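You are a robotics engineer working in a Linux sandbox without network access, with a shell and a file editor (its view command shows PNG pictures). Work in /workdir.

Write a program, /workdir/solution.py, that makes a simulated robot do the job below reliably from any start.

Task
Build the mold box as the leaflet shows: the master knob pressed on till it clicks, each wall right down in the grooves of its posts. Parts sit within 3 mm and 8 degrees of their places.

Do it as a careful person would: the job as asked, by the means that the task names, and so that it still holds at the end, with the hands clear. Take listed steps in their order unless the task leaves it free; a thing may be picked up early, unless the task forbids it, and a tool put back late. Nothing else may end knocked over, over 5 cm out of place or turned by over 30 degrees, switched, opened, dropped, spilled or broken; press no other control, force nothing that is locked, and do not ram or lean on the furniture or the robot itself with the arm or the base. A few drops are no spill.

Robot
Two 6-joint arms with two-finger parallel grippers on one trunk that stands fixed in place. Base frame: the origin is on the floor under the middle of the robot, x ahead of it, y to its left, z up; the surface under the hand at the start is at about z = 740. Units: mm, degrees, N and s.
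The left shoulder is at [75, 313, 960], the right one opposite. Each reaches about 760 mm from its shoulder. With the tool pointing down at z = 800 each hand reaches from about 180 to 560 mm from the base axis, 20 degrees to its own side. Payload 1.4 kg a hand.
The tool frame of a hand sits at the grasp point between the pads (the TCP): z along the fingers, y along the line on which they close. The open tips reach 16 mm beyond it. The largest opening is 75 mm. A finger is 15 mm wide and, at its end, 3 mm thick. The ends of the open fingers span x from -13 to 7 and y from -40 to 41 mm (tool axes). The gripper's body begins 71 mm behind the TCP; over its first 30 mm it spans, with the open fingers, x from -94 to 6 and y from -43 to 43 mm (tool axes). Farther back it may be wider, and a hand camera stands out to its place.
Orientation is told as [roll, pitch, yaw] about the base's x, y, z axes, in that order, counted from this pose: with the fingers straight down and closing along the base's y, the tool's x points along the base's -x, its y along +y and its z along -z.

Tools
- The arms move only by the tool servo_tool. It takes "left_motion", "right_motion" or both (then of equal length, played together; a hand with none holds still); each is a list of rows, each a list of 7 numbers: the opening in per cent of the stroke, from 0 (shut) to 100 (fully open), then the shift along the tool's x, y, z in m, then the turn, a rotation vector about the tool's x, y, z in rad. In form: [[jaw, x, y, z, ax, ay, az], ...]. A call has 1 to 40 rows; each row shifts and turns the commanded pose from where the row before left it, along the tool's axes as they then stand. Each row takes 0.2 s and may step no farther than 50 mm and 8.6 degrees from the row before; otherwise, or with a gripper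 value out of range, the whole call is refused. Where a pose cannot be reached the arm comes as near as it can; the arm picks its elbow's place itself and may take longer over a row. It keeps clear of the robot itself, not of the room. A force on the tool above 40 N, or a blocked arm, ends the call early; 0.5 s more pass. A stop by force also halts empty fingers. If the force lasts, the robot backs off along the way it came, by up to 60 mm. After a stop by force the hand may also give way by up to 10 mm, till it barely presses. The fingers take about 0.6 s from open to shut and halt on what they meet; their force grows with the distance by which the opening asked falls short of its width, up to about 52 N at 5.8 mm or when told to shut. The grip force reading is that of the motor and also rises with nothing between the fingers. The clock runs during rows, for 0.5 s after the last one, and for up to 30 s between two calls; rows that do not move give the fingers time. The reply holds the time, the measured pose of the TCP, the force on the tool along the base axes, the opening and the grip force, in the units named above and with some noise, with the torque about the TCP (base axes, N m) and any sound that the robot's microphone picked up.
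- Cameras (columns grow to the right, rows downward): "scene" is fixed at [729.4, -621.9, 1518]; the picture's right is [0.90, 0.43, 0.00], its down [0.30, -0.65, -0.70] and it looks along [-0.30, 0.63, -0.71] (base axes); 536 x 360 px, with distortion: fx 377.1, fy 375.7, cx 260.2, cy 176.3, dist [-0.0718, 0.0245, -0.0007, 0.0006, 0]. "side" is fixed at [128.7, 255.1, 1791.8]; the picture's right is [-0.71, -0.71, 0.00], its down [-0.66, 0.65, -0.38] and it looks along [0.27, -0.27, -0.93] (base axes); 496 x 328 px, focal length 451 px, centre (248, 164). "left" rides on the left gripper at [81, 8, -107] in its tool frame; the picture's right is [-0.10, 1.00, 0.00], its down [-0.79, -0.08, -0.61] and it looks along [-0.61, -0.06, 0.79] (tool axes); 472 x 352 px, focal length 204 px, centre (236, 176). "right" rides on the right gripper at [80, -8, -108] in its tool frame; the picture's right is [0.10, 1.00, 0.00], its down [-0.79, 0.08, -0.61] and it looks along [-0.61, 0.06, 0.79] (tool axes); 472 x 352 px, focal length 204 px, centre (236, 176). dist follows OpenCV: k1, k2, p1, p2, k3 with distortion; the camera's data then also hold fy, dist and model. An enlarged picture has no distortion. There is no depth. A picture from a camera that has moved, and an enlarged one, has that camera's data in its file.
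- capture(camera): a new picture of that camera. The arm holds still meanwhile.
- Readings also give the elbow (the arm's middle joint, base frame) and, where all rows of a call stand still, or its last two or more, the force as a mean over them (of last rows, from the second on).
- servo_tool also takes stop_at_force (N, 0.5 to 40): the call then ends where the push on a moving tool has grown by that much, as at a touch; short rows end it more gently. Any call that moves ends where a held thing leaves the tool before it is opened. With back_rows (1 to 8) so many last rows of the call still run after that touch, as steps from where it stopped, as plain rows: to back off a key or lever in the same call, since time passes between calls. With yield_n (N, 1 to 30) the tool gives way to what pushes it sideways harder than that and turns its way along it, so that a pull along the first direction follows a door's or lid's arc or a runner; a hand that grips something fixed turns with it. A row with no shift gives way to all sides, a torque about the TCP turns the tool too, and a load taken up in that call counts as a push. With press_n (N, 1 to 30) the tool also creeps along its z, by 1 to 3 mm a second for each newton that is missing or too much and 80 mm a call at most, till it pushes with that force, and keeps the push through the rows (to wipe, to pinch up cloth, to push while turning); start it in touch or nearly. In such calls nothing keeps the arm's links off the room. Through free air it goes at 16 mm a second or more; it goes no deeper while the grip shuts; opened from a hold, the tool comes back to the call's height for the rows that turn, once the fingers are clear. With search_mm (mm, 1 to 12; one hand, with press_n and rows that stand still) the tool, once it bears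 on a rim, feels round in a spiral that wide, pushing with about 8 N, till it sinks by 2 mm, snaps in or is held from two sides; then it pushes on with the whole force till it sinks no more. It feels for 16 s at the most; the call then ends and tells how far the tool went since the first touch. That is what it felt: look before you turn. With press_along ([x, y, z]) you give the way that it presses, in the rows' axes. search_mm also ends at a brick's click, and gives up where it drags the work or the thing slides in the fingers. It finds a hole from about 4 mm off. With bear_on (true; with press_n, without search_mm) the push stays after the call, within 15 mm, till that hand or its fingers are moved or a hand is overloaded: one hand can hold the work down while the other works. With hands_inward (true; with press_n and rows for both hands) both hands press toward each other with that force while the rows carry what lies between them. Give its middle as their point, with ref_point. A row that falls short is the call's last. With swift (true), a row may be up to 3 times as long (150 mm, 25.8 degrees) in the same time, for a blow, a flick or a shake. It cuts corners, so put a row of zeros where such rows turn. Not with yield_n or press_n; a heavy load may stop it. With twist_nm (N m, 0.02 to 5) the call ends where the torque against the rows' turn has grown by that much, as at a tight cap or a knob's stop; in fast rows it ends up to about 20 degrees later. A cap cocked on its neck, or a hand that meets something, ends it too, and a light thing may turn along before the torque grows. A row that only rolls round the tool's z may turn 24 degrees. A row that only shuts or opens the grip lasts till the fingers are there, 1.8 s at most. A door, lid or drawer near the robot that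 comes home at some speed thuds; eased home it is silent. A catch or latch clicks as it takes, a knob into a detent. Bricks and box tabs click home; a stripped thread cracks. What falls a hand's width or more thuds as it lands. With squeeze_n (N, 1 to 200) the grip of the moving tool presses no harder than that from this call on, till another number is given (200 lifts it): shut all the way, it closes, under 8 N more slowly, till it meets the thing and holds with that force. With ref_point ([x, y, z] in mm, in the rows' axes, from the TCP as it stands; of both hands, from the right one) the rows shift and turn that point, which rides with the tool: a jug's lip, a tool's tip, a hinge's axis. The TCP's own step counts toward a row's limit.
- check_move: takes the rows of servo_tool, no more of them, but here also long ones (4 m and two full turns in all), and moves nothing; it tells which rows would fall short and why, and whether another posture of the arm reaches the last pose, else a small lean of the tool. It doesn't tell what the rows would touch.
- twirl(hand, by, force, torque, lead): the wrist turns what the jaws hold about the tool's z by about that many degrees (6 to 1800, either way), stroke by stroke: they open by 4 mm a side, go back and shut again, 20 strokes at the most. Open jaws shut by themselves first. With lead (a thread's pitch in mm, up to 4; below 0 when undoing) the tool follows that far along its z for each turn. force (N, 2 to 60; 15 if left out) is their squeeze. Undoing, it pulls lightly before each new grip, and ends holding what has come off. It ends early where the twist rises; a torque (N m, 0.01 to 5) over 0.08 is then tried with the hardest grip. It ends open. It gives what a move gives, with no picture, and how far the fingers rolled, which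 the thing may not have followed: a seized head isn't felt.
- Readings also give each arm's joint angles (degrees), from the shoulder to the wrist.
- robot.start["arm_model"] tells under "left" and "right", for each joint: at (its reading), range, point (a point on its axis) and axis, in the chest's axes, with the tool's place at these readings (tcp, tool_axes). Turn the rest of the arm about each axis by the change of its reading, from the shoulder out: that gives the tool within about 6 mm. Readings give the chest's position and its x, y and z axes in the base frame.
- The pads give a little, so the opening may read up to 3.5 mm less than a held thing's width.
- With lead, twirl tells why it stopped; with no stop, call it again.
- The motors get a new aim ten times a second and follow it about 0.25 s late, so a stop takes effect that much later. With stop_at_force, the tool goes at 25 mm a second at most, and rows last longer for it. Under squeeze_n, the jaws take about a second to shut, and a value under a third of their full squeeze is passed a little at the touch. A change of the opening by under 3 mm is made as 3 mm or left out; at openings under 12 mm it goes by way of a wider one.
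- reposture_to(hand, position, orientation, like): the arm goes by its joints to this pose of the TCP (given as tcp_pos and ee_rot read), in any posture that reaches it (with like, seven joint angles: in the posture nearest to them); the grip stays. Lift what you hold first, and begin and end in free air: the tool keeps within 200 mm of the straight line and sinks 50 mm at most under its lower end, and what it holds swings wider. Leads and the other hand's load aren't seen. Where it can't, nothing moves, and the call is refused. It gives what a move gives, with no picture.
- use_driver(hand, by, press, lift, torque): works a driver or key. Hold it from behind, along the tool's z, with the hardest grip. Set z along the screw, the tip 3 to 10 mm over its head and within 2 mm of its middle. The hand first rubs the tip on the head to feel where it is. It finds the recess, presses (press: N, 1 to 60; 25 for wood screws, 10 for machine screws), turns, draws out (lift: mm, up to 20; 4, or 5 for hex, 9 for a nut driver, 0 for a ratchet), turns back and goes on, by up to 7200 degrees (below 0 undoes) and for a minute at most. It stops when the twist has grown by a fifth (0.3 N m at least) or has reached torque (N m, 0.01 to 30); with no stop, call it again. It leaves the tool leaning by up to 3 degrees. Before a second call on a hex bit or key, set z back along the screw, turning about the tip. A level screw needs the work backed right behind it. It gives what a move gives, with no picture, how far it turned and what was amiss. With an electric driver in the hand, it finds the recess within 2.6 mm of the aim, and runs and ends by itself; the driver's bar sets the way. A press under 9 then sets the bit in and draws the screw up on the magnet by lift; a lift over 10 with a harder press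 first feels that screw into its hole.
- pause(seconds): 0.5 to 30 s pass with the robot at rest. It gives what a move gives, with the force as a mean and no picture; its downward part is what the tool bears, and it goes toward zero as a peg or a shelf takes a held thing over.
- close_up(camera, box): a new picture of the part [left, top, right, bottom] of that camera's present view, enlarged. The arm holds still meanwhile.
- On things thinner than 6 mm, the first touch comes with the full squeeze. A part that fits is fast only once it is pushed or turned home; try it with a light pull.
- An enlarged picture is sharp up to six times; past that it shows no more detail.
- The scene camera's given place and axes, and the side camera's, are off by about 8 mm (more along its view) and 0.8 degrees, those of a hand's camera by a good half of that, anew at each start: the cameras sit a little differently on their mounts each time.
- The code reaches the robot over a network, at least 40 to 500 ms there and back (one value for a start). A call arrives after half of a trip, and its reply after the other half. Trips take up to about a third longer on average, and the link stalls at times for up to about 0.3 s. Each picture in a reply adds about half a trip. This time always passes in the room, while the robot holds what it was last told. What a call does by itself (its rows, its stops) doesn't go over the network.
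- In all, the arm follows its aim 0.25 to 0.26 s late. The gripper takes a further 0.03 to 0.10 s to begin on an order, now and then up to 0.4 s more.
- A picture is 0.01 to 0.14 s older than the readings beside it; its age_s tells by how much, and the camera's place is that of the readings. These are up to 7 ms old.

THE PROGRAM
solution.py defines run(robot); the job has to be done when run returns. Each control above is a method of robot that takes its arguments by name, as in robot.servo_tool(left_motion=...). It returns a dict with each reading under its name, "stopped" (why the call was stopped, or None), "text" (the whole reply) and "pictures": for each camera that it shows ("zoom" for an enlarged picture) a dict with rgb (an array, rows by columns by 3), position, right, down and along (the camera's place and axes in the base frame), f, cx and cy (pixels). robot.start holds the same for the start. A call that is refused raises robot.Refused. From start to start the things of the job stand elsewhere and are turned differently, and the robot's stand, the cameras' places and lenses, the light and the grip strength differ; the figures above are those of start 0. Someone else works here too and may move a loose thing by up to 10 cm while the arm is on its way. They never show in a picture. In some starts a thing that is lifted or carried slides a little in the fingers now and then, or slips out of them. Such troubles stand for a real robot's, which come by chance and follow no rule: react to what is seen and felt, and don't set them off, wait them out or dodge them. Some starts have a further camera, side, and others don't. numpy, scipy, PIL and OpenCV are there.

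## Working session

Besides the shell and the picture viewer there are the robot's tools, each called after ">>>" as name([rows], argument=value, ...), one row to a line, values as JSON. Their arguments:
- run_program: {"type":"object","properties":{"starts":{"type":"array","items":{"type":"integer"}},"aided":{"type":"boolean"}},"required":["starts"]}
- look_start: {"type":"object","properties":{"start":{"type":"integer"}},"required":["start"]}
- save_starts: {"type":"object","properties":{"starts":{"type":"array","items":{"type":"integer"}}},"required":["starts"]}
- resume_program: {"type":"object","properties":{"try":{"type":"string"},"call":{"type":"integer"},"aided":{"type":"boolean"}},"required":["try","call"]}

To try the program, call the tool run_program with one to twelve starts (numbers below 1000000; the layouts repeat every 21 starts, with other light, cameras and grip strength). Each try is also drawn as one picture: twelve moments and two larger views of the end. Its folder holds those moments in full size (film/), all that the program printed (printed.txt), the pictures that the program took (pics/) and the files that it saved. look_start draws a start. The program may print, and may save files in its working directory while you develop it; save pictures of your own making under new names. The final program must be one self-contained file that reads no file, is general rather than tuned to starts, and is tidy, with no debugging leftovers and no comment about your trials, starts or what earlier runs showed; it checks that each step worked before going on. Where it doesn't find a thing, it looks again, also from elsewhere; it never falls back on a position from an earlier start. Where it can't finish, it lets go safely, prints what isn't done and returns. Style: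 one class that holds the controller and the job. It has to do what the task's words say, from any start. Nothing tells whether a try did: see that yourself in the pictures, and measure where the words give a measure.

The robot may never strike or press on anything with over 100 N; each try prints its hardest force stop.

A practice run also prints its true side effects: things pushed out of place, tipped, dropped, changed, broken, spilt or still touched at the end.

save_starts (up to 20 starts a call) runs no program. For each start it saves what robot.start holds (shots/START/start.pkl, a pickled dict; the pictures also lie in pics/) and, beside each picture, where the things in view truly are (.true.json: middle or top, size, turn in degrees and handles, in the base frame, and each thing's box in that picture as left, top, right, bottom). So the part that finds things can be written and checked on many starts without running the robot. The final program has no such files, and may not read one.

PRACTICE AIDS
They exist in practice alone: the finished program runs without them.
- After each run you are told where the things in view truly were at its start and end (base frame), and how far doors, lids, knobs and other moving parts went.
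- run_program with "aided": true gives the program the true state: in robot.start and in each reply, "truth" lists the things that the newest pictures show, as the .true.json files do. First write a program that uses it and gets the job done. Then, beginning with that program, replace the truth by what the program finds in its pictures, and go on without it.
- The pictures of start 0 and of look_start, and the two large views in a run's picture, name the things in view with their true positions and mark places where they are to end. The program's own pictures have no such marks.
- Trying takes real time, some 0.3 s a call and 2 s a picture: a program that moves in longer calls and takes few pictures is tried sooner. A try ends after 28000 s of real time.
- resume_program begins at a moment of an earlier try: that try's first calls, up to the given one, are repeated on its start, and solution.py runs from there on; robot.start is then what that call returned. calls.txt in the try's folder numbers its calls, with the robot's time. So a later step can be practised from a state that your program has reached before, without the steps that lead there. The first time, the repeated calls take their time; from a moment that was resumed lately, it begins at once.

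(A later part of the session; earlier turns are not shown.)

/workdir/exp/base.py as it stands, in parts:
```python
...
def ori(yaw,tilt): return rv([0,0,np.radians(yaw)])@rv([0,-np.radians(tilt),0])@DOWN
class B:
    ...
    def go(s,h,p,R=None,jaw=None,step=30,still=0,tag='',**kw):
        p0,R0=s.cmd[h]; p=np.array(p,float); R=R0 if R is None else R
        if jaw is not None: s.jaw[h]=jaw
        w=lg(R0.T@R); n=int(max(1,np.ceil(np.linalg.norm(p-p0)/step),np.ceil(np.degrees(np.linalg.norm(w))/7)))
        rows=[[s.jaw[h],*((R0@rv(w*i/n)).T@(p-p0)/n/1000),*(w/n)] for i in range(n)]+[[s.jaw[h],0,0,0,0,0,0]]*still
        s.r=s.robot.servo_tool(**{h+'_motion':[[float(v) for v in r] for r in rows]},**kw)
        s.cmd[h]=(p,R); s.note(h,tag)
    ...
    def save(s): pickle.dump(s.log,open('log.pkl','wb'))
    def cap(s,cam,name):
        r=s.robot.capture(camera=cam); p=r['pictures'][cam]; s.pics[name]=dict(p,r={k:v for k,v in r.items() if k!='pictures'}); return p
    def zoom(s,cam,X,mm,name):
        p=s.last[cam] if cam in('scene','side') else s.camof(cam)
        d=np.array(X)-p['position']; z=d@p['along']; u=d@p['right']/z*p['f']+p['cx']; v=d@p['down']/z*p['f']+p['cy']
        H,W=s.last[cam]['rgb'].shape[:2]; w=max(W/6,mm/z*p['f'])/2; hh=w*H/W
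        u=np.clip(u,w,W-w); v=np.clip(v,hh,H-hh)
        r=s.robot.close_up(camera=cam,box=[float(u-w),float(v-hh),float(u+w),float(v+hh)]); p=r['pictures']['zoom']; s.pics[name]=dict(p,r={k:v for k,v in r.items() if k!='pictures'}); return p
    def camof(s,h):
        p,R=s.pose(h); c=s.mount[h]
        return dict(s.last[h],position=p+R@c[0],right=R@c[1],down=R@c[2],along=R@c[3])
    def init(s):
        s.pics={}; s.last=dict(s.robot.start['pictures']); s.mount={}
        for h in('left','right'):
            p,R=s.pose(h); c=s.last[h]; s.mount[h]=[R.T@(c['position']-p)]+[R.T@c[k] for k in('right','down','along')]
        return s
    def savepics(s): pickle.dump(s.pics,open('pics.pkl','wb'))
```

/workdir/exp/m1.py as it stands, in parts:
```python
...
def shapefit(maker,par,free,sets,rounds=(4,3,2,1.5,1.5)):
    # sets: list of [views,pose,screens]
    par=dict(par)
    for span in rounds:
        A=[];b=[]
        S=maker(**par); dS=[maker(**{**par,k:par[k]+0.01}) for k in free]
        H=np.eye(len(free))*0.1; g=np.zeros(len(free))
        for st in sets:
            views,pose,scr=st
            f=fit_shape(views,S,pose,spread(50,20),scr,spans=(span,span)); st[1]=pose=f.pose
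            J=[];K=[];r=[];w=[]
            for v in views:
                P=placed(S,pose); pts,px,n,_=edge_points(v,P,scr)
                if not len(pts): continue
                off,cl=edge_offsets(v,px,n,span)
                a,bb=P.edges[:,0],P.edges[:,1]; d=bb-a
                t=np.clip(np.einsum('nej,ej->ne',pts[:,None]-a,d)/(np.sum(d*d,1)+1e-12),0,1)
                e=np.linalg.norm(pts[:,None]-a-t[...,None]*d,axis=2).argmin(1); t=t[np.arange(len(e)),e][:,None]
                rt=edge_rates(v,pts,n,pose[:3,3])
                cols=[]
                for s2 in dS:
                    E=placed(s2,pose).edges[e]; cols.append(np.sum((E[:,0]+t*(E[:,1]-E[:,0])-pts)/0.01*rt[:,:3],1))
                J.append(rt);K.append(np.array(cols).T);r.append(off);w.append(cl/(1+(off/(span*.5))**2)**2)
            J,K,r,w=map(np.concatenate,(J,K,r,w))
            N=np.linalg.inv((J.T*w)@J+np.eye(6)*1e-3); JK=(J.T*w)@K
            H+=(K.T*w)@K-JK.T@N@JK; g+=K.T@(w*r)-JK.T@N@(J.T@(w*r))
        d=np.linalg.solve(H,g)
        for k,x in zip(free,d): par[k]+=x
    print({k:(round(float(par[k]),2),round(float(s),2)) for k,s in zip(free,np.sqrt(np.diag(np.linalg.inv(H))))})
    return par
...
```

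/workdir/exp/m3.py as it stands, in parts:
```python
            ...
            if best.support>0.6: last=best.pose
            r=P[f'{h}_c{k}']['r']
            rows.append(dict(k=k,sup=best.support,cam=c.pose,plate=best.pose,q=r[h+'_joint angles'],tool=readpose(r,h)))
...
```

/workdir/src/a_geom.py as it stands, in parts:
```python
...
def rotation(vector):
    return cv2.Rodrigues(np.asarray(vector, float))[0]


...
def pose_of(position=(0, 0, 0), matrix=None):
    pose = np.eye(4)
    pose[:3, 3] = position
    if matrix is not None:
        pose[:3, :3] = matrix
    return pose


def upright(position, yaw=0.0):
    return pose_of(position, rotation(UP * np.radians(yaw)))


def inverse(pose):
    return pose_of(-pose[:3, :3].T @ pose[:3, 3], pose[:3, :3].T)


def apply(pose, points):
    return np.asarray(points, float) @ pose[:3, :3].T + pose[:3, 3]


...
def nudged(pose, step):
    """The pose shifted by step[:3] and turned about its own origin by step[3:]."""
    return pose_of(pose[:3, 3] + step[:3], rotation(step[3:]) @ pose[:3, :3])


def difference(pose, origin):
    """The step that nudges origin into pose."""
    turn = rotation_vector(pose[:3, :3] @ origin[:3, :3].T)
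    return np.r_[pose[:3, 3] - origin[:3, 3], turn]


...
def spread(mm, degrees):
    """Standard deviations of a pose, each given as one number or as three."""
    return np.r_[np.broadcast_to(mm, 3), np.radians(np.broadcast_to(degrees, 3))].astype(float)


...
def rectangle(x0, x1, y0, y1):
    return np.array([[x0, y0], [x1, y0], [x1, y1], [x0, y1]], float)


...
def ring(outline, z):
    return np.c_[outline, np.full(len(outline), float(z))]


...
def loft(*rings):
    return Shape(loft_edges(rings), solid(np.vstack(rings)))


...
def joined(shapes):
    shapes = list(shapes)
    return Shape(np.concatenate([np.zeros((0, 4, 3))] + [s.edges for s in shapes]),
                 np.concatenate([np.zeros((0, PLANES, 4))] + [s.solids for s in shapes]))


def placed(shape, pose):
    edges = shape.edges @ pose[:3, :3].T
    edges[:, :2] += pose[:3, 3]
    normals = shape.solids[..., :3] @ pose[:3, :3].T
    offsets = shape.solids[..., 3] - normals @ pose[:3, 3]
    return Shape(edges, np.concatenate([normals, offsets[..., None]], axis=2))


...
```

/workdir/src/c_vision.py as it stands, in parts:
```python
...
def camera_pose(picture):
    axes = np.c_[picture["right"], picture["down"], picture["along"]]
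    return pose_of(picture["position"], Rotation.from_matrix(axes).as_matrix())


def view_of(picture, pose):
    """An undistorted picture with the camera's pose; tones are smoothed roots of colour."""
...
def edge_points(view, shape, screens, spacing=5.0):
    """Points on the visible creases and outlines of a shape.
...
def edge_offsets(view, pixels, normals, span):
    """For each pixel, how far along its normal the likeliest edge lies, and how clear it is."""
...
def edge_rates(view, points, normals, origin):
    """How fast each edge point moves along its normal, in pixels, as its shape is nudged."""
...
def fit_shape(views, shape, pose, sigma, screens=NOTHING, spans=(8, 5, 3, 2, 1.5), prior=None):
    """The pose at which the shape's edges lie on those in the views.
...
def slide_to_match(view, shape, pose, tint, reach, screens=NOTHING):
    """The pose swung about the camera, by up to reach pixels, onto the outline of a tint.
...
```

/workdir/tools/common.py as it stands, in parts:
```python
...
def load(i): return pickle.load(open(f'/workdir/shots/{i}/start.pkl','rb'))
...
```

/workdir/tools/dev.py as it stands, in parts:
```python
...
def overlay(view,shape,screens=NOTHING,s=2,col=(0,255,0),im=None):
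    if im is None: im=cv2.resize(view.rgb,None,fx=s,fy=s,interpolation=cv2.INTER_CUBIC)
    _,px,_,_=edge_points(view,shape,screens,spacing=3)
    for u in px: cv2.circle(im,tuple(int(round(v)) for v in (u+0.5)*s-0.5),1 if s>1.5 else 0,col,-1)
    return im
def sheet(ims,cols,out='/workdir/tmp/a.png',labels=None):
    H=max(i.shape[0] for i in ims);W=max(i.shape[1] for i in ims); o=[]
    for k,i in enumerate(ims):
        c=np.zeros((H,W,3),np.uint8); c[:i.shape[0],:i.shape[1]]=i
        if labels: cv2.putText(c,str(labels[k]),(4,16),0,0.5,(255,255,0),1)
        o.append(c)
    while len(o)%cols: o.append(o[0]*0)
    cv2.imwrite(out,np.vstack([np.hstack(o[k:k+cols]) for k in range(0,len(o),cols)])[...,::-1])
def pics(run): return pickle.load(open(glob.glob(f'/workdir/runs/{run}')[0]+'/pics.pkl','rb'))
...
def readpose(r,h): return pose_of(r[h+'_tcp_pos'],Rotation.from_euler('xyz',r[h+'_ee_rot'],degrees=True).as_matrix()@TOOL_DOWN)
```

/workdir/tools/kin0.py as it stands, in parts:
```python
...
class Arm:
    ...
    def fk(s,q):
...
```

```bash
cd /workdir; python3 - <<'EOF'
import sys; sys.path.insert(0,'/workdir/tools')
from dev import *
P=pics('007_start0'); print(P['right_c0']['r']); print(P['right_z0']['r'])
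L=pickle.load(open('runs/007_start0/log.pkl','rb')); print(len(L)); print(L[7]['r'].keys())
EOF
sed -i "s/r=P\[f'{h}_c{k}'\]\['r'\]/r=pickle.load(open(f'\/workdir\/runs\/007_start{st}\/log.pkl','rb'))[(6 if h=='right' else 29)+k]['r']/" exp/m3.py; time python3 exp/m3.py
```

```text
{'stopped': None, 'text': 'taken', 'taken': ''}
{'stopped': None, 'text': '2.00 times; it has an f, cx and cy of its own', '2.00 times; it has an f, cx and cy of its own': ''}
48
dict_keys(['stopped', 'text', 'time', 'left_tcp_pos', 'left_ee_rot', 'left_contact_force', 'left_ft_torque', 'left_gripper_width', 'left_grasp_force', 'left_joint angles', 'left_elbow', 'right_tcp_pos', 'right_ee_rot', 'right_contact_force', 'right_ft_torque', 'right_gripper_width', 'right_grasp_force', 'right_joint angles', 'right_elbow', "right joints allow a turn about the tool's z of", 'chest position', 'chest axes'])
4 right 0 0.96 [525.91   4.57 753.06] [-0.19 -1.04  0.06] [ 32.8  54.1  48.   60.7 100.2  31.1]
4 right 1 0.97 [524.69   5.96 753.59] [-0.09 -1.16  0.  ] [ 34.5  59.2  49.9  50.1 103.6  31.8]
4 right 2 0.95 [524.84   5.78 753.59] [-0.1  -1.17 -0.02] [ 34.5  59.2  49.9  50.1 103.6  31.8]
4 right 3 0.95 [525.01   5.76 753.62] [-0.13 -1.16 -0.02] [ 34.5  59.2  48.3  51.8 103.6  31.8]
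4 right 4 0.96 [524.66   5.79 753.71] [-0.12 -1.16 -0.02] [ 34.5  59.2  49.5  50.3 103.6  31.8]
4 right 5 0.96 [524.7    6.52 753.86] [-0.07 -1.16 -0.  ] [ 35.4  61.6  45.6  52.1 104.   32.6]
4 right 6 0.96 [526.33   4.2  754.  ] [-0.03 -1.21 -0.23] [ 34.8  60.1  50.1  49.6 103.8  32.2]
4 right 7 0.96 [526.08   4.58 753.76] [-0.05 -1.18 -0.21] [ 34.4  59.   51.8  48.  102.5  28.2]
4 right 8 0.95 [525.27   5.28 753.88] [-0.1  -1.17 -0.12] [ 34.6  59.1  50.8  49.  103.6  31.7]
4 right 9 0.95 [524.43   6.61 756.25] [ 0.09 -1.19 -0.32] [ 37.7  54.8  64.4  28.1 112.8  31.2]
4 right 10 0.93 [524.85   1.9  751.45] [-0.25 -0.75  0.16] [30.  71.8 19.9 83.  98.8 59.4]
4 right 11 0.89 [524.29   9.24 754.51] [ 0.13 -1.29 -0.  ] [32.1 50.2 65.5 35.1 86.4 -6.4]
4 right 12 0.94 [521.88   8.66 752.44] [ 0.3  -1.32  0.04] [ 28.2  62.5  41.2  63.5  68.2 -59.1]
4 right 13 0.91 [522.11   8.83 754.25] [ 0.25 -1.43 -0.25] [ 24.7  54.6  62.6  40.4  50.2 -57.3]
4 right 14 0.93 [523.03   9.2  752.49] [-0.01 -1.15  0.39] [ 32.7  68.3  20.   83.3  83.6 -37.1]
4 right 15 0.89 [524.75   5.19 752.41] [-0.13 -1.13 -0.06] [32.3 61.7 46.9 56.7 92.6 11.5]
4 right 16 0.86 [526.27   4.65 752.25] [-0.23 -1.15 -0.07] [27.3 29.5 90.5 40.4 89.1 -2.3]
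4 right 17 0.9 [525.17   5.16 754.54] [-0.06 -1.03 -0.02] [ 38.2  25.7  96.7  37.4 104.9  35.3]
4 left 0 0.97 [523.94  -7.81 752.89] [-2.25 -1.45  0.36] [ 33.3  54.9  46.1  61.7 100.6  31.6]
4 left 1 0.97 [522.53  -7.2  752.66] [-2.38 -1.56  0.31] [ 34.8  59.7  49.1  50.2 103.5  32. ]
4 left 2 0.98 [522.61  -7.06 752.63] [-2.38 -1.56  0.3 ] [ 34.8  59.8  48.9  50.3 103.5  32.1]
4 left 3 0.99 [522.88  -7.07 752.71] [-2.36 -1.53  0.32] [ 34.8  59.7  47.5  51.8 103.5  32.1]
4 left 4 0.97 [522.67  -6.94 752.61] [-2.36 -1.59  0.34] [ 34.8  59.9  49.1  50.2 103.5  32.1]
4 left 5 0.97 [522.49  -7.29 752.44] [-2.41 -1.5   0.29] [ 35.7  61.6  45.8  51.6 103.8  32.9]
4 left 6 0.98 [524.    -4.57 753.1 ] [-2.39 -1.6   0.6 ] [ 35.   60.5  49.1  50.1 103.8  32.3]
4 left 7 0.96 [524.05  -4.76 753.14] [-2.42 -1.62  0.53] [ 34.9  60.1  50.2  48.7 102.6  28.6]
4 left 8 0.97 [523.51  -5.34 752.43] [-2.39 -1.55  0.49] [ 35.   59.7  49.5  49.6 103.7  32.2]
4 left 9 0.96 [522.91  -7.33 753.83] [-2.45 -1.56  0.19] [ 38.2  55.5  62.9  28.7 113.4  31.6]
4 left 10 0.45 [533.68 -11.84 768.37] [-5.63 -3.7   0.39] [30.4 70.6 20.6 81.3 98.9 59.7]
4 left 11 0.96 [525.09  -8.77 754.67] [-2.56 -1.33  0.13] [32.6 50.7 64.8 35.6 86.4 -6.4]
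4 left 12 0.95 [526.61 -10.4  753.3 ] [-2.75 -1.04  0.49] [ 28.8  64.1  37.7  65.3  68.4 -58.9]
4 left 13 0.95 [525.46  -9.95 755.33] [-2.64 -1.36  0.49] [ 25.2  55.3  61.4  41.1  50.3 -56.8]
4 left 14 0.6 [538.29 -22.   766.21] [-2.58 -3.55  0.66] [ 32.9  68.5  19.2  81.9  83.6 -36.7]
4 left 15 0.94 [524.1   -4.79 752.99] [-2.36 -1.46  0.6 ] [32.7 62.7 45.6 57.5 92.8 11.8]
4 left 16 0.91 [527.23  -6.2  757.42] [-2.32 -1.53  0.49] [27.8 29.9 90.2 40.6 89.2 -2.1]
4 left 17 0.93 [522.86  -8.7  756.46] [-2.39 -1.28  0.35] [ 38.8  26.2  96.2  37.5 104.9  35.6]
9 right 0 0.95 [526.01  15.2  758.89] [ 1.94 -2.59 -1.77] [ 34.6  61.6  34.4  68.  100.9  32.9]
9 right 1 0.91 [522.31  15.4  758.09] [ 2.25 -2.73 -1.68] [ 35.7  64.5  39.2  55.3 103.9  33.4]
9 right 2 0.91 [522.26  15.29 758.21] [ 2.24 -2.71 -1.68] [ 35.8  64.8  39.   55.4 104.   33.4]
9 right 3 0.92 [522.62  15.56 758.15] [ 2.24 -2.72 -1.7 ] [ 35.9  64.8  37.4  57.2 104.   33.4]
9 right 4 0.91 [522.27  15.6  758.48] [ 2.25 -2.77 -1.7 ] [ 35.9  65.2  38.6  55.7 104.   33.4]
9 right 5 0.92 [522.57  16.42 758.3 ] [ 2.31 -2.69 -1.71] [ 36.8  68.4  32.9  58.4 104.3  34.2]
9 right 6 0.94 [523.5   12.84 758.38] [ 2.26 -2.77 -1.98] [ 36.2  65.7  38.7  55.5 104.3  33.7]
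9 right 7 0.94 [522.95  12.89 758.64] [ 2.31 -2.76 -1.96] [ 36.1  64.3  41.8  52.9 103.3  29.6]
9 right 8 0.68 [522.6   14.43 758.52] [ 2.29 -2.78 -1.86] [ 36.1  64.3  40.7  54.1 104.3  33. ]
9 right 9 0.57 [519.03  16.31 759.73] [ 2.88 -2.8  -1.75] [ 39.2  59.1  56.4  32.2 114.1  32.5]
9 right 10 0.15 [517.39  15.03 741.77] [ -5.23 -18.47   2.55] [ 34.1  71.1  20.   74.7 104.2  54. ]
9 right 11 0.96 [517.55  15.13 760.15] [ 2.56 -1.97 -1.7 ] [ 35.9  51.9  64.7  27.9  89.2 -13.8]
9 right 12 0.96 [519.92  11.86 757.53] [ 1.48 -1.99 -1.78] [ 32.3  66.6  34.1  62.1  73.1 -65.1]
9 right 13 0.94 [516.65   8.96 758.71] [ 1.23 -1.62 -1.44] [ 28.6  59.9  52.5  43.8  53.7 -65.4]
9 right 14 0.66 [521.77  16.28 757.9 ] [ 1.72 -2.01 -1.7 ] [ 37.   63.9  30.2  72.   89.6 -42.2]
9 right 15 0.96 [520.98  12.22 758.33] [ 2.18 -2.53 -2.06] [35.9 63.5 46.3 49.3 97.3  4.8]
9 right 16 0.87 [525.11  10.02 763.14] [ 1.97 -2.36 -1.94] [30.9 31.5 91.7 31.1 92.8 -9.2]
9 right 17 0.9 [521.76  13.23 765.85] [ 2.77 -2.49 -1.68] [ 41.1  27.  102.   23.5 109.   27.2]
9 left 0 0.97 [512.44  -7.76 749.08] [-1.46  1.29 -0.45] [ 31.4  52.1  51.5  59.  100.   29.6]
9 left 1 0.96 [514.17  -7.12 749.07] [-1.38  1.19 -0.56] [ 33.   57.1  53.9  47.3 103.2  30.5]
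9 left 2 0.97 [514.31  -7.   749.09] [-1.39  1.18 -0.56] [ 33.   57.1  54.   47.3 103.2  30.5]
9 left 3 0.96 [514.48  -6.31 749.61] [-1.45  1.16 -0.51] [ 33.   57.   53.7  48.3 103.2  30.5]
9 left 4 0.96 [514.46  -6.39 749.03] [-1.41  1.18 -0.5 ] [ 33.   57.1  54.6  47.  103.2  30.5]
9 left 5 0.95 [513.95  -6.66 748.99] [-1.44  1.22 -0.55] [ 33.9  58.7  51.2  48.6 103.5  31.2]
9 left 6 0.95 [515.61  -4.37 749.27] [-1.51  1.12 -0.28] [ 33.3  58.1  53.8  47.4 103.5  30.6]
9 left 7 0.95 [515.17  -4.56 749.44] [-1.47  1.09 -0.38] [ 32.8  57.   55.5  45.7 101.8  26.8]
9 left 8 0.95 [514.61  -6.36 749.27] [-1.39  1.18 -0.44] [ 33.   57.   54.9  46.5 103.2  30.2]
9 left 9 0.97 [516.43  -6.18 748.53] [-1.29  1.03 -0.79] [ 36.1  52.6  68.5  25.3 112.   29.6]
9 left 10 0.94 [516.57  -7.65 750.7 ] [-1.83  1.44  0.08] [28.5 65.6 31.5 77.2 98.9 57.9]
9 left 11 0.94 [512.95  -3.36 750.  ] [-1.4   0.66 -0.77] [30.5 48.9 67.8 34.1 85.4 -7.8]
9 left 12 0.95 [514.21   1.84 750.58] [-2.16  0.19 -0.16] [ 26.8  60.6  44.7  62.3  68.1 -60.7]
9 left 13 0.96 [514.71   1.11 751.54] [-2.08 -0.21 -0.25] [ 23.1  53.7  64.2  40.9  49.5 -59.3]
9 left 14 0.95 [510.64  -1.61 750.34] [-1.74  0.7  -0.36] [ 31.2  63.4  29.3  78.9  83.5 -38.6]
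9 left 15 0.94 [513.34  -3.2  750.21] [-1.58  0.97 -0.23] [30.7 59.6 51.3 54.4 92.2  9.8]
9 left 16 0.92 [510.83  -5.17 749.9 ] [-1.5   0.71 -0.44] [25.6 28.2 92.7 39.3 88.6 -4.1]
9 left 17 0.93 [511.12  -9.03 745.93] [-1.4   1.34 -0.55] [ 36.4  24.3  98.9  36.1 104.2  33.4]
real	0m13.938s
user	0m13.682s
sys	0m0.638s
```

```bash
cd /workdir; cat > exp/m4.py <<'EOF'
import sys; sys.path.insert(0,'/workdir/tools')
from dev import *
from kin0 import Arm
from scipy.optimize import least_squares
D=pickle.load(open('/workdir/tmp/cal.pkl','rb'))
for st in (0,4,9,14):
    s=pics(f'007_start{st}')['start']; A={}
    for h in('right','left'):
        a=Arm(s['arm_model'][h],np.array(s['chest position'])); rows=[]
        mount=inverse(readpose(s,h))@camera_pose(s['pictures'][h]); prev=None; sg=np.zeros(6)
        for r in D[st,h]:
            q=np.radians(np.array(r['q'])[a.k]); p,R,J,P=a.fk(q)
            if prev is not None: sg=np.clip(sg+(q-prev)/np.radians(0.15),-1,1)
            prev=q
            if r['sup']>0.75 and r['k']>0:
                c=r['cam'][:3,3]; ax=J[3:].T
                Jc=np.vstack([np.cross(ax,c-P).T,ax.T])
                pts=[(P[1]+P[2])/2,(P[2]+P[3])/2,(P[3]+p)/2]; m=[1.2,1.0,1.3]
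                tau=[sum(mm*np.cross(pt-P[j],[0,0,-9.81e-3])@ax[j] for i,(mm,pt) in enumerate(zip(m,pts)) if i>=min(j-1,2)) for j in range(6)]
                rows.append((r,Jc,np.array(tau),sg.copy()))
        A[h]=rows
    def res(x,show=False):
        pl=upright([x[0],x[1],750.5],x[2]); out=[]
        for i,h in enumerate(A):
            y=x[3+24*i:27+24*i]; o=[]
            for r,Jc,tau,sg in A[h]:
                true=pl@inverse(r['plate'])@r['cam']
                pred=nudged(r['cam'],Jc@np.radians(y[:6]+y[12:18]*tau-y[18:24]*sg))@pose_of(y[6:9],rotation(np.radians(y[9:12])))
                T=pose_of([0,0,134]); d=difference(true@T,pred@T); o.append(np.r_[d[:3],np.degrees(d[3:])])
            o=np.array(o); out+=[(o/np.r_[.3,.3,.3,.08,.08,.08]).ravel(),y/np.r_[[1.5]*6,[3]*3,[.4]*3,[.2]*6,[.2]*6]]
            if show: print(st,h,len(o),'off',y[:6],'mount',y[6:12],'\n     sag',y[12:18],'lash',y[18:],'rms',o.std(0))
        if show: print('  plate',x[:3])
        return np.concatenate(out)
    x=least_squares(res,np.r_[pics(f'007_start{st}')['plate'][:2],0,np.zeros(48)],loss='soft_l1').x; res(x,True)
EOF
python3 exp/m4.py
```

```text
0 right 16 off [-0.48 -0.01 -0.63  0.72 -0.67 -0.62] mount [ 2.49  0.61  7.81 -0.29  0.74  0.08] 
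     sag [-0.    0.02  0.13  0.08  0.37 -0.05] lash [ 0.12  0.01 -0.04 -0.05  0.   -0.  ] rms [0.4  0.29 0.17 0.06 0.09 0.08]
0 left 17 off [-0.42 -0.14 -1.6   0.63 -0.33  0.38] mount [-1.    6.05 -0.36  0.44 -0.24 -0.18] 
     sag [-0.    0.03  0.35  0.15  0.59 -0.04] lash [ 0.11  0.02 -0.01 -0.01  0.    0.  ] rms [0.31 0.27 0.29 0.05 0.11 0.05]
  plate [518.79  50.19   0.05]
4 right 17 off [-0.02  0.08 -1.03  0.73 -0.43 -0.19] mount [-0.35 -1.49 -3.84  0.    0.32  0.27] 
     sag [-0.    0.03  0.18  0.24  0.27 -0.13] lash [0.11 0.01 0.   0.   0.03 0.  ] rms [0.25 0.22 0.35 0.03 0.07 0.08]
4 left 15 off [-0.28 -0.08 -0.78  1.67  1.32 -0.71] mount [-3.59  3.36 -2.12  0.37 -0.24 -0.13] 
     sag [-0.    0.03  0.23  0.07  0.33 -0.04] lash [ 0.13  0.01 -0.03 -0.04  0.02  0.01] rms [0.24 0.25 0.25 0.04 0.1  0.08]
  plate [516.16   4.18   0.39]
9 right 13 off [-1.16  0.83 -0.8   3.02 -0.47 -1.82] mount [-0.33 -2.38 -0.23  0.03  0.02 -0.09] 
     sag [-0.   -0.    0.    0.05  0.3  -0.08] lash [ 0.13  0.02 -0.02 -0.05  0.01  0.03] rms [0.38 0.41 0.21 0.05 0.06 0.06]
9 left 17 off [ 1.64  0.02 -1.41  0.18  2.41  0.05] mount [ 6.07  3.46  0.8  -0.28 -0.15 -0.56] 
     sag [ 0.    0.03  0.24  0.12  0.18 -0.18] lash [ 0.1   0.02 -0.    0.01 -0.   -0.01] rms [0.23 0.32 0.3  0.05 0.06 0.06]
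  plate [514.55  -5.53  -1.08]
14 right 14 off [-2.99  0.33 -0.59  3.71 -1.73 -2.88] mount [-2.83 -6.55  1.3   0.06 -0.24 -0.41] 
     sag [-0.    0.03 -0.09  0.16  0.08 -0.03] lash [ 0.14  0.   -0.06 -0.06  0.    0.02] rms [1.71 1.14 0.51 0.05 0.05 0.09]
14 left 17 off [ 2.46 -0.55 -0.95 -3.63  1.15 -1.37] mount [ 2.3   4.96 -3.03  0.01 -0.14  0.08] 
     sag [-0.    0.05  0.18  0.24  0.27 -0.1 ] lash [ 0.11  0.01  0.02  0.04 -0.01  0.01] rms [0.16 0.31 0.26 0.05 0.08 0.05]
  plate [527.39  33.02  -2.35]
```

```bash
cd /workdir; python3 - <<'EOF'
import sys; sys.path.insert(0,'/workdir/tools')
from dev import *
def en(im,g=0.55,s=1.9): return cv2.resize((np.clip(im/140.,0,1)**g*255).astype(np.uint8),None,fx=s,fy=s,interpolation=cv2.INTER_CUBIC)
P=pics('007_start0');Q=pics('006_start0')
sheet([en(P['right_f100']['rgb']),en(P['right_f50']['rgb']),en(Q['g2']['rgb']),en(Q['g3']['rgb'])],2)
L=pickle.load(open('runs/007_start0/log.pkl','rb')); print([l['r']['right_gripper_width'] for l in L[2:7]])
for n in('g2','g3'): print(Q[n]['f'],Q[n]['position'])
EOF
```

```text
[75.0, 75.0, 38.0, 0.0, 75.0]
449.5 [430.1 183.5 883.7]
449.2 [430.  183.5 883.5]
```

View /workdir/tmp/a.png

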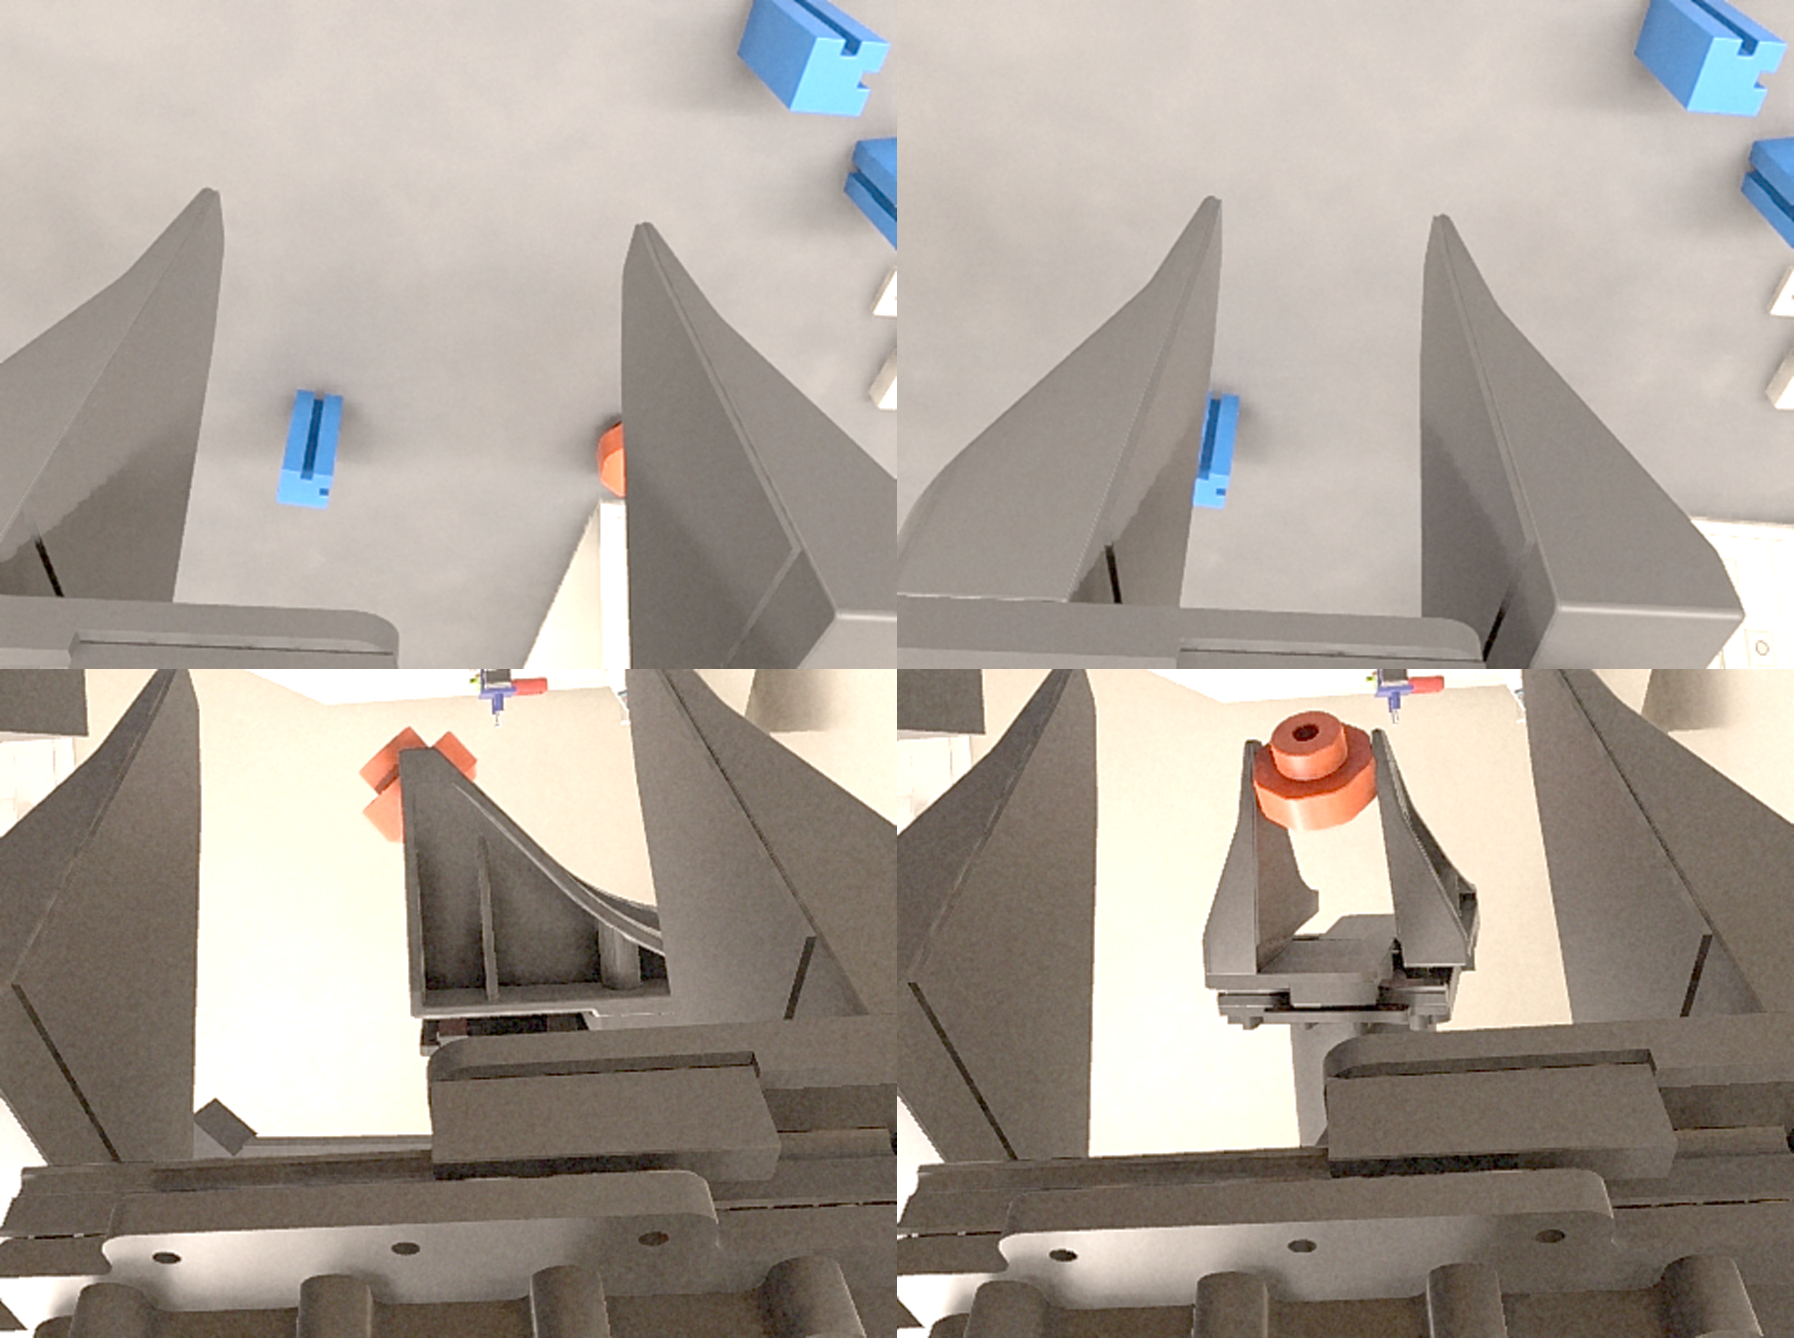

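```bash
cd /workdir; cat > exp/m5.py <<'EOF'
import sys; sys.path.insert(0,'/workdir/tools')
from dev import *
from scipy.optimize import least_squares
# finger silhouette as free 3D polylines (for the +y finger at zero opening)
def lines(x):
    outer=np.array([[7,x[0],x[1]],[7,x[2],x[3]],[7,x[4],x[5]]]); 
    back=np.array([[x[6],0,16],[x[7],x[8],-12],[x[9],x[10],-40]])
    return outer,back
def fingers(x,w):
    out=[]
    for sg in(1,-1):
        R=[]
        for z,xb,yi,yo in ((x[5],x[9],x[10],x[4]),(x[3],x[7],x[8],x[2]),(x[1],x[6],0,x[0])):
            a,b=sorted((sg*(w/2+yi),sg*(w/2+yo))); R.append(ring(rectangle(xb,7,a,b),z))
        out+= [loft(R[0],R[1]),loft(R[1],R[2])]
    return joined(out)
x=np.array([2,16,5.5,-12,15,-45,-4,-28,0.3,-62,1.5])
sets=[]
for st in (0,4,9,14):
    P=pics(f'007_start{st}'); L=pickle.load(open(f'/workdir/runs/007_start{st}/log.pkl','rb')); s=P['start']
    for h,o in(('right',3),('left',26)):
        mount=inverse(readpose(s,h))@camera_pose(s['pictures'][h])
        vs=[(view_of(P[f'{h}_{n}'],mount),L[o+k][ 'r'][h+'_gripper_width']) for n,k in(('f100',0),('f50',1),('f0',2))]
        v,w=vs[0]; S=fingers(x,w)
        dark=-np.log(v.tones.mean(2)+10)
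        pose,sc=slide_to_match(v,S,np.eye(4),np.clip(dark,-np.log(110),0),35)
        pose=pose_of(pose[:3,3]); f=fit_shape([v],S,pose,spread(5,0.5),spans=(14,10,8,5,3,2),prior=np.eye(4))
        sets.append([vs,f.pose,st,h])
for span in (10,8,6,5,4,3,3,2,2):
    H=np.eye(len(x))*0.05; H[1,1]=H[5,5]=1e6; g=np.zeros(len(x)); dx=[x+0.01*e for e in np.eye(len(x))]; store=[]
    for st in sets:
        vs,pose=st[:2]; J=[];K=[];r=[];W=[]
        for v,w in vs:
            Pl=placed(fingers(x,w),pose); pts,px,n,ol=edge_points(v,Pl,NOTHING)
            loc=apply(inverse(pose),pts); k=ol&(loc[:,2]>-42)
            if w<5: k&=np.abs(loc[:,1])>1.5
            pts,px,n=pts[k],px[k],n[k]
            off,cl=edge_offsets(v,px,n,span)
            a,bb=Pl.edges[:,0],Pl.edges[:,1]; d=bb-a
            t=np.clip(np.einsum('nej,ej->ne',pts[:,None]-a,d)/(np.sum(d*d,1)+1e-12),0,1)
            e=np.linalg.norm(pts[:,None]-a-t[...,None]*d,axis=2).argmin(1); t=t[np.arange(len(e)),e][:,None]
            rt=edge_rates(v,pts,n,pose[:3,3]); cols=[]
            for x2 in dx:
                E=placed(fingers(x2,w),pose).edges[e]; cols.append(np.sum((E[:,0]+t*(E[:,1]-E[:,0])-pts)/0.01*rt[:,:3],1))
            J.append(rt);K.append(np.array(cols).T);r.append(off);W.append(0.2*cl/(1+(off/(span*.5))**2)**2)
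        J,K,r,W=map(np.concatenate,(J,K,r,W)); pr=spread(4,0.3)**-2; back=difference(np.eye(4),pose)
        N=np.linalg.inv((J.T*W)@J+np.diag(pr)); JK=(J.T*W)@K; gj=J.T@(W*r)+pr*back
        H+=(K.T*W)@K-JK.T@N@JK; g+=K.T@(W*r)-JK.T@N@gj; store.append((N,gj,JK,np.median(np.abs(r))))
    d=np.linalg.solve(H,g); x=x+d
    for st,(N,gj,JK,_) in zip(sets,store): st[1]=nudged(st[1],N@(gj-JK@d))
print(x,[round(s[3],2) for s in store])
for vs,pose,st,h in sets:
    m=vs[0][0].pose; e=difference(inverse(m)@inverse(pose)@m,np.eye(4)); print(st,h,e[:3],np.degrees(e[3:]),' finger shift',pose[:3,3])
sheet([overlay(v,placed(fingers(x,w),sets[i][1]),s=1.3) for i in(0,3) for v,w in sets[i][0]],3)
EOF
python3 exp/m5.py
```

```text
[  1.87  16.     4.75  -6.71  19.62 -45.    -6.57 -24.22   0.08 -60.82   3.07] [np.float64(0.63), np.float64(0.58), np.float64(0.58), np.float64(0.71), np.float64(0.63), np.float64(0.64), np.float64(0.62), np.float64(0.65)]
0 right [3.14 2.22 7.86] [-0.08  0.12  0.37]  finger shift [ 6.33 -4.08 -4.77]
0 left [-0.1   5.44  0.33] [ 0.05 -0.02 -0.21]  finger shift [4.36 0.61 3.  ]
4 right [-1.27 -0.85 -2.8 ] [0.   0.11 0.07]  finger shift [-2.28  1.22  1.69]
4 left [-2.51  2.16 -1.66] [ 0.02 -0.03  0.13]  finger shift [0.41 2.63 2.61]
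9 right [-0.02 -2.19  1.38] [ 0.   -0.08 -0.07]  finger shift [-0.87  0.29 -2.43]
9 left [4.94 4.73 2.2 ] [ 0.02  0.06 -0.45]  finger shift [ 5.55 -4.5   1.16]
14 right [-1.47 -1.5  -0.3 ] [ 0.04 -0.35 -0.1 ]  finger shift [-1.2   2.44 -0.74]
14 left [ 1.13  3.88 -2.64] [0.02 0.04 0.02]  finger shift [ 1.54 -1.08  4.44]
```

View /workdir/tmp/a.png

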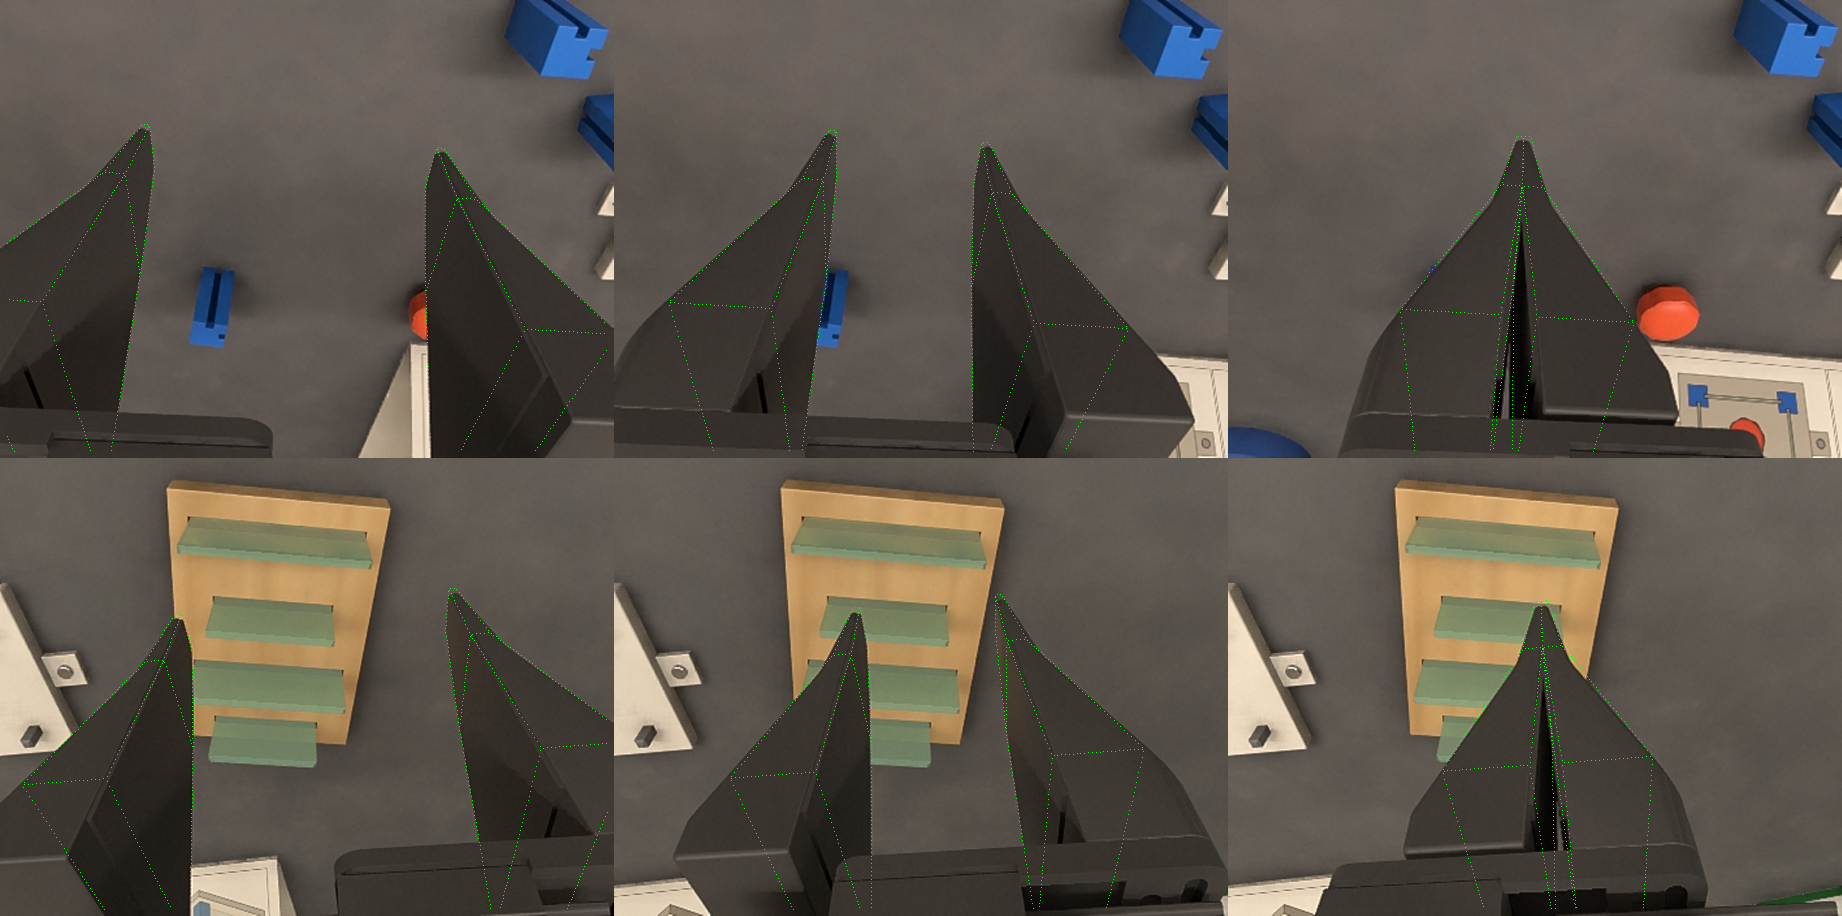

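```bash
cd /workdir; cat > exp/e5.py <<'EOF'
def run(robot):
    b=B(robot).init(); h='right'
    K=np.array([513.,-60,766])
    b.go(h,[480,-150,900],ori(0,0)); b.go(h,[500,-100,830],ori(60,10)); b.zoom(h,K,70,'k1')
    b.go(h,[520,-110,850],ori(-70,-15)); b.zoom(h,K,70,'k2')
    b.go(h,[420,-200,900],ori(0,0))
    h='left'; b.go(h,[450,150,950],ori(0,10)); b.go(h,[470,112,900],ori(0,30)); b.go(h,[440,112,800],ori(0,45)); b.zoom(h,[480,164,758],25,'p1'); b.zoom(h,[520,112,756],25,'p2'); b.cap(h,'p3')
    r=robot.capture(camera='scene'); print([t for t in r.get('truth',[]) if 'leaf' in t['name']])
    b.go(h,[440,112,900],ori(0,30)); b.go(h,[280,450,950],ori(0,0))
    b.verbose=True; h='right'
    b.go(h,[600,-420,850],ori(0,40),jaw=0); b.go(h,[600,-420,770],ori(0,40))
    for z in (760,755,750,745,740,730,720,710): b.go(h,[600,-420,z],still=3); print('   ',b.r['right_mean force'])
    b.go(h,[600,-420,850]); b.go(h,[600,-420,850],ori(0,70))
    for z in (810,795,785,775,765): b.go(h,[600,-420,z],still=3); print('   ',b.r['right_mean force'],b.camof(h)['position'])
    b.go(h,[600,-420,850]); b.savepics(); b.save()
EOF
cat exp/base.py exp/e5.py > solution.py
```

```text
(no output)
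```

>>> run_program(starts=[6], aided=true)

```text
start 6: the program ran to its end; ended at 47 s after 33 calls; force stops 0; side effects: none; picture: runs/008_start6/film.png
truly, at the start (base frame, mm): corner post middle [625.0, -100.0, 765.0], turned -57.0 degrees; corner post middle [494.0, -180.0, 765.0], turned -39.0 degrees; corner post middle [396.0, -274.0, 765.0], turned 88.0 degrees; corner post middle [535.0, -291.0, 765.0], turned -44.0 degrees; long mold wall middle [426.0, 347.0, 769.0], turned -77.0 degrees; short mold wall middle [469.0, 357.0, 769.0], turned -77.0 degrees; long mold wall middle [512.0, 367.0, 769.0], turned -77.0 degrees; short mold wall middle [555.0, 377.0, 769.0], turned -77.0 degrees; master knob middle [513.0, -60.0, 755.0], turned 108.0 degrees; wall holder middle [491.0, 362.0, 748.0], turned -77.0 degrees
truly, at the end (base frame, mm): corner post middle [625.0, -100.0, 765.0], turned -57.0 degrees; corner post middle [494.0, -180.0, 765.0], turned -39.0 degrees; corner post middle [396.0, -274.0, 765.0], turned 88.0 degrees; corner post middle [535.0, -291.0, 765.0], turned -44.0 degrees; long mold wall middle [426.0, 347.0, 769.0], turned -77.0 degrees; short mold wall middle [469.0, 357.0, 769.0], turned -77.0 degrees; long mold wall middle [512.0, 367.0, 769.0], turned -77.0 degrees; short mold wall middle [555.0, 377.0, 769.0], turned -77.0 degrees; master knob middle [513.0, -60.0, 755.0], turned 108.0 degrees; wall holder middle [491.0, 362.0, 748.0], turned -77.0 degrees; masking tape middle [874.0, -430.0, 752.0], turned -101.0 degrees; leaflet middle [793.0, 172.0, 873.0], turned -91.0 degrees
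00. -420.  750.] err [ 37.5 171.5  43.5] [-14.45   7.32  58.21] q [3.5, 65.9, 0.0, 46.9, 44.8, 72.4, -54.6] F [0.6, 0.4, 1.3] w 0.0  
    [0.46, 0.13, 0.75]
 r t 30.2 cmd [ 600. -420.  745.] err [ 37.7 170.3  46.6] [-14.54   7.26  58.25] q [3.4, 66.0, 0.0, 47.2, 44.3, 72.4, -54.7] F [0.4, 0.2, 0.3] w 0.0  
    [-0.31, 0.57, 1.59]
 r t 31.5 cmd [ 600. -420.  740.] err [ 37.4 167.7  45.6] [-14.53   7.27  58.15] q [3.1, 66.3, 0.0, 47.8, 43.4, 72.2, -55.0] F [1.1, 0.7, 1.1] w 0.0  
    [3.1, 0.29, 0.76]
 r t 32.9 cmd [ 600. -420.  730.] err [ 38.  165.8  47.4] [-14.48   7.17  58.25] q [2.9, 67.1, 0.0, 48.2, 42.3, 72.1, -55.3] F [0.4, -0.5, 1.7] w 0.0  
    [-0.01, 0.41, 1.31]
 r t 34.2 cmd [ 600. -420.  720.] err [ 37.9 164.3  47.7] [-14.46   7.3   58.31] q [2.7, 67.9, 0.0, 48.9, 40.9, 72.1, -55.4] F [0.6, 0.5, 0.8] w 0.0  
    [0.8, 0.64, 1.52]
 r t 35.6 cmd [ 600. -420.  710.] err [ 39.  161.9  48.9] [-14.55   7.12  58.19] q [2.5, 68.9, 0.0, 49.0, 39.8, 72.0, -55.7] F [-1.3, -0.1, 0.9] w 0.0  
    [-2.79, 0.5, 1.84]
 r t 37.3 cmd [ 600. -420.  850.] err [ 35.6 196.2  37.1] [-14.15   7.13  58.51] q [6.0, 68.6, 0.0, 20.2, 68.1, 72.9, -52.3] F [-7.8, -1.2, -0.9] w 0.0  
 r t 38.9 cmd [ 600. -420.  850.] err [ 36.9 198.5  33.8] [-14.35   7.91  58.51] q [-1.3, 47.1, 0.0, 73.4, 18.7, 46.1, -48.5] F [9.7, -0.5, 0.1] w 0.0  
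 r t 40.4 cmd [ 600. -420.  810.] err [ 35.7 187.7  44. ] [-14.42   7.42  58.28] q [-2.5, 49.3, 0.0, 76.7, 13.3, 45.3, -49.4] F [0.2, 0.4, 1.3] w 0.0  
    [0.65, 0.1, 1.59] [ 576.11 -352.97  847.62]
 r t 41.8 cmd [ 600. -420.  795.] err [ 35.6 183.1  42.8] [-14.36   7.62  58.25] q [-3.1, 51.0, 0.0, 77.4, 11.5, 45.0, -50.0] F [-2.3, 0.9, 0.3] w 0.0  
    [-2.05, 0.24, 1.52] [ 575.88 -357.52  831.71]
 r t 43.1 cmd [ 600. -420.  785.] err [ 36.4 181.1  44.3] [-14.41   7.58  58.26] q [-3.3, 52.1, 0.0, 77.5, 10.5, 44.8, -50.2] F [-0.4, 0.5, 1.3] w 0.0  
    [0.33, 0.06, 1.55] [ 576.72 -359.54  823.19]
 r t 44.5 cmd [ 600. -420.  775.] err [ 37.1 179.8  44.9] [-14.42   7.42  58.28] q [-3.4, 53.2, 0.0, 77.7, 9.2, 44.7, -50.4] F [0.3, 0.6, 1.2] w 0.0  
    [0.42, -0.13, 1.81] [ 577.51 -360.87  813.52]
 r t 45.9 cmd [ 600. -420.  765.] err [ 36.5 177.   44.6] [-14.26   7.57  58.34] q [-3.8, 54.5, 0.0, 77.8, 8.3, 44.5, -50.8] F [-0.1, -0.1, 0.5] w 0.0  
    [-0.81, 0.37, 1.46] [ 576.95 -363.69  803.29]
 r t 47.0 cmd [ 600. -420.  850.] err [ 34.9 196.1  35.2] [-14.08   7.59  58.61] q [-1.7, 46.6, 0.0, 74.1, 18.4, 45.5, -48.6] F [7.2, -0.2, -2.7] w 0.0
```

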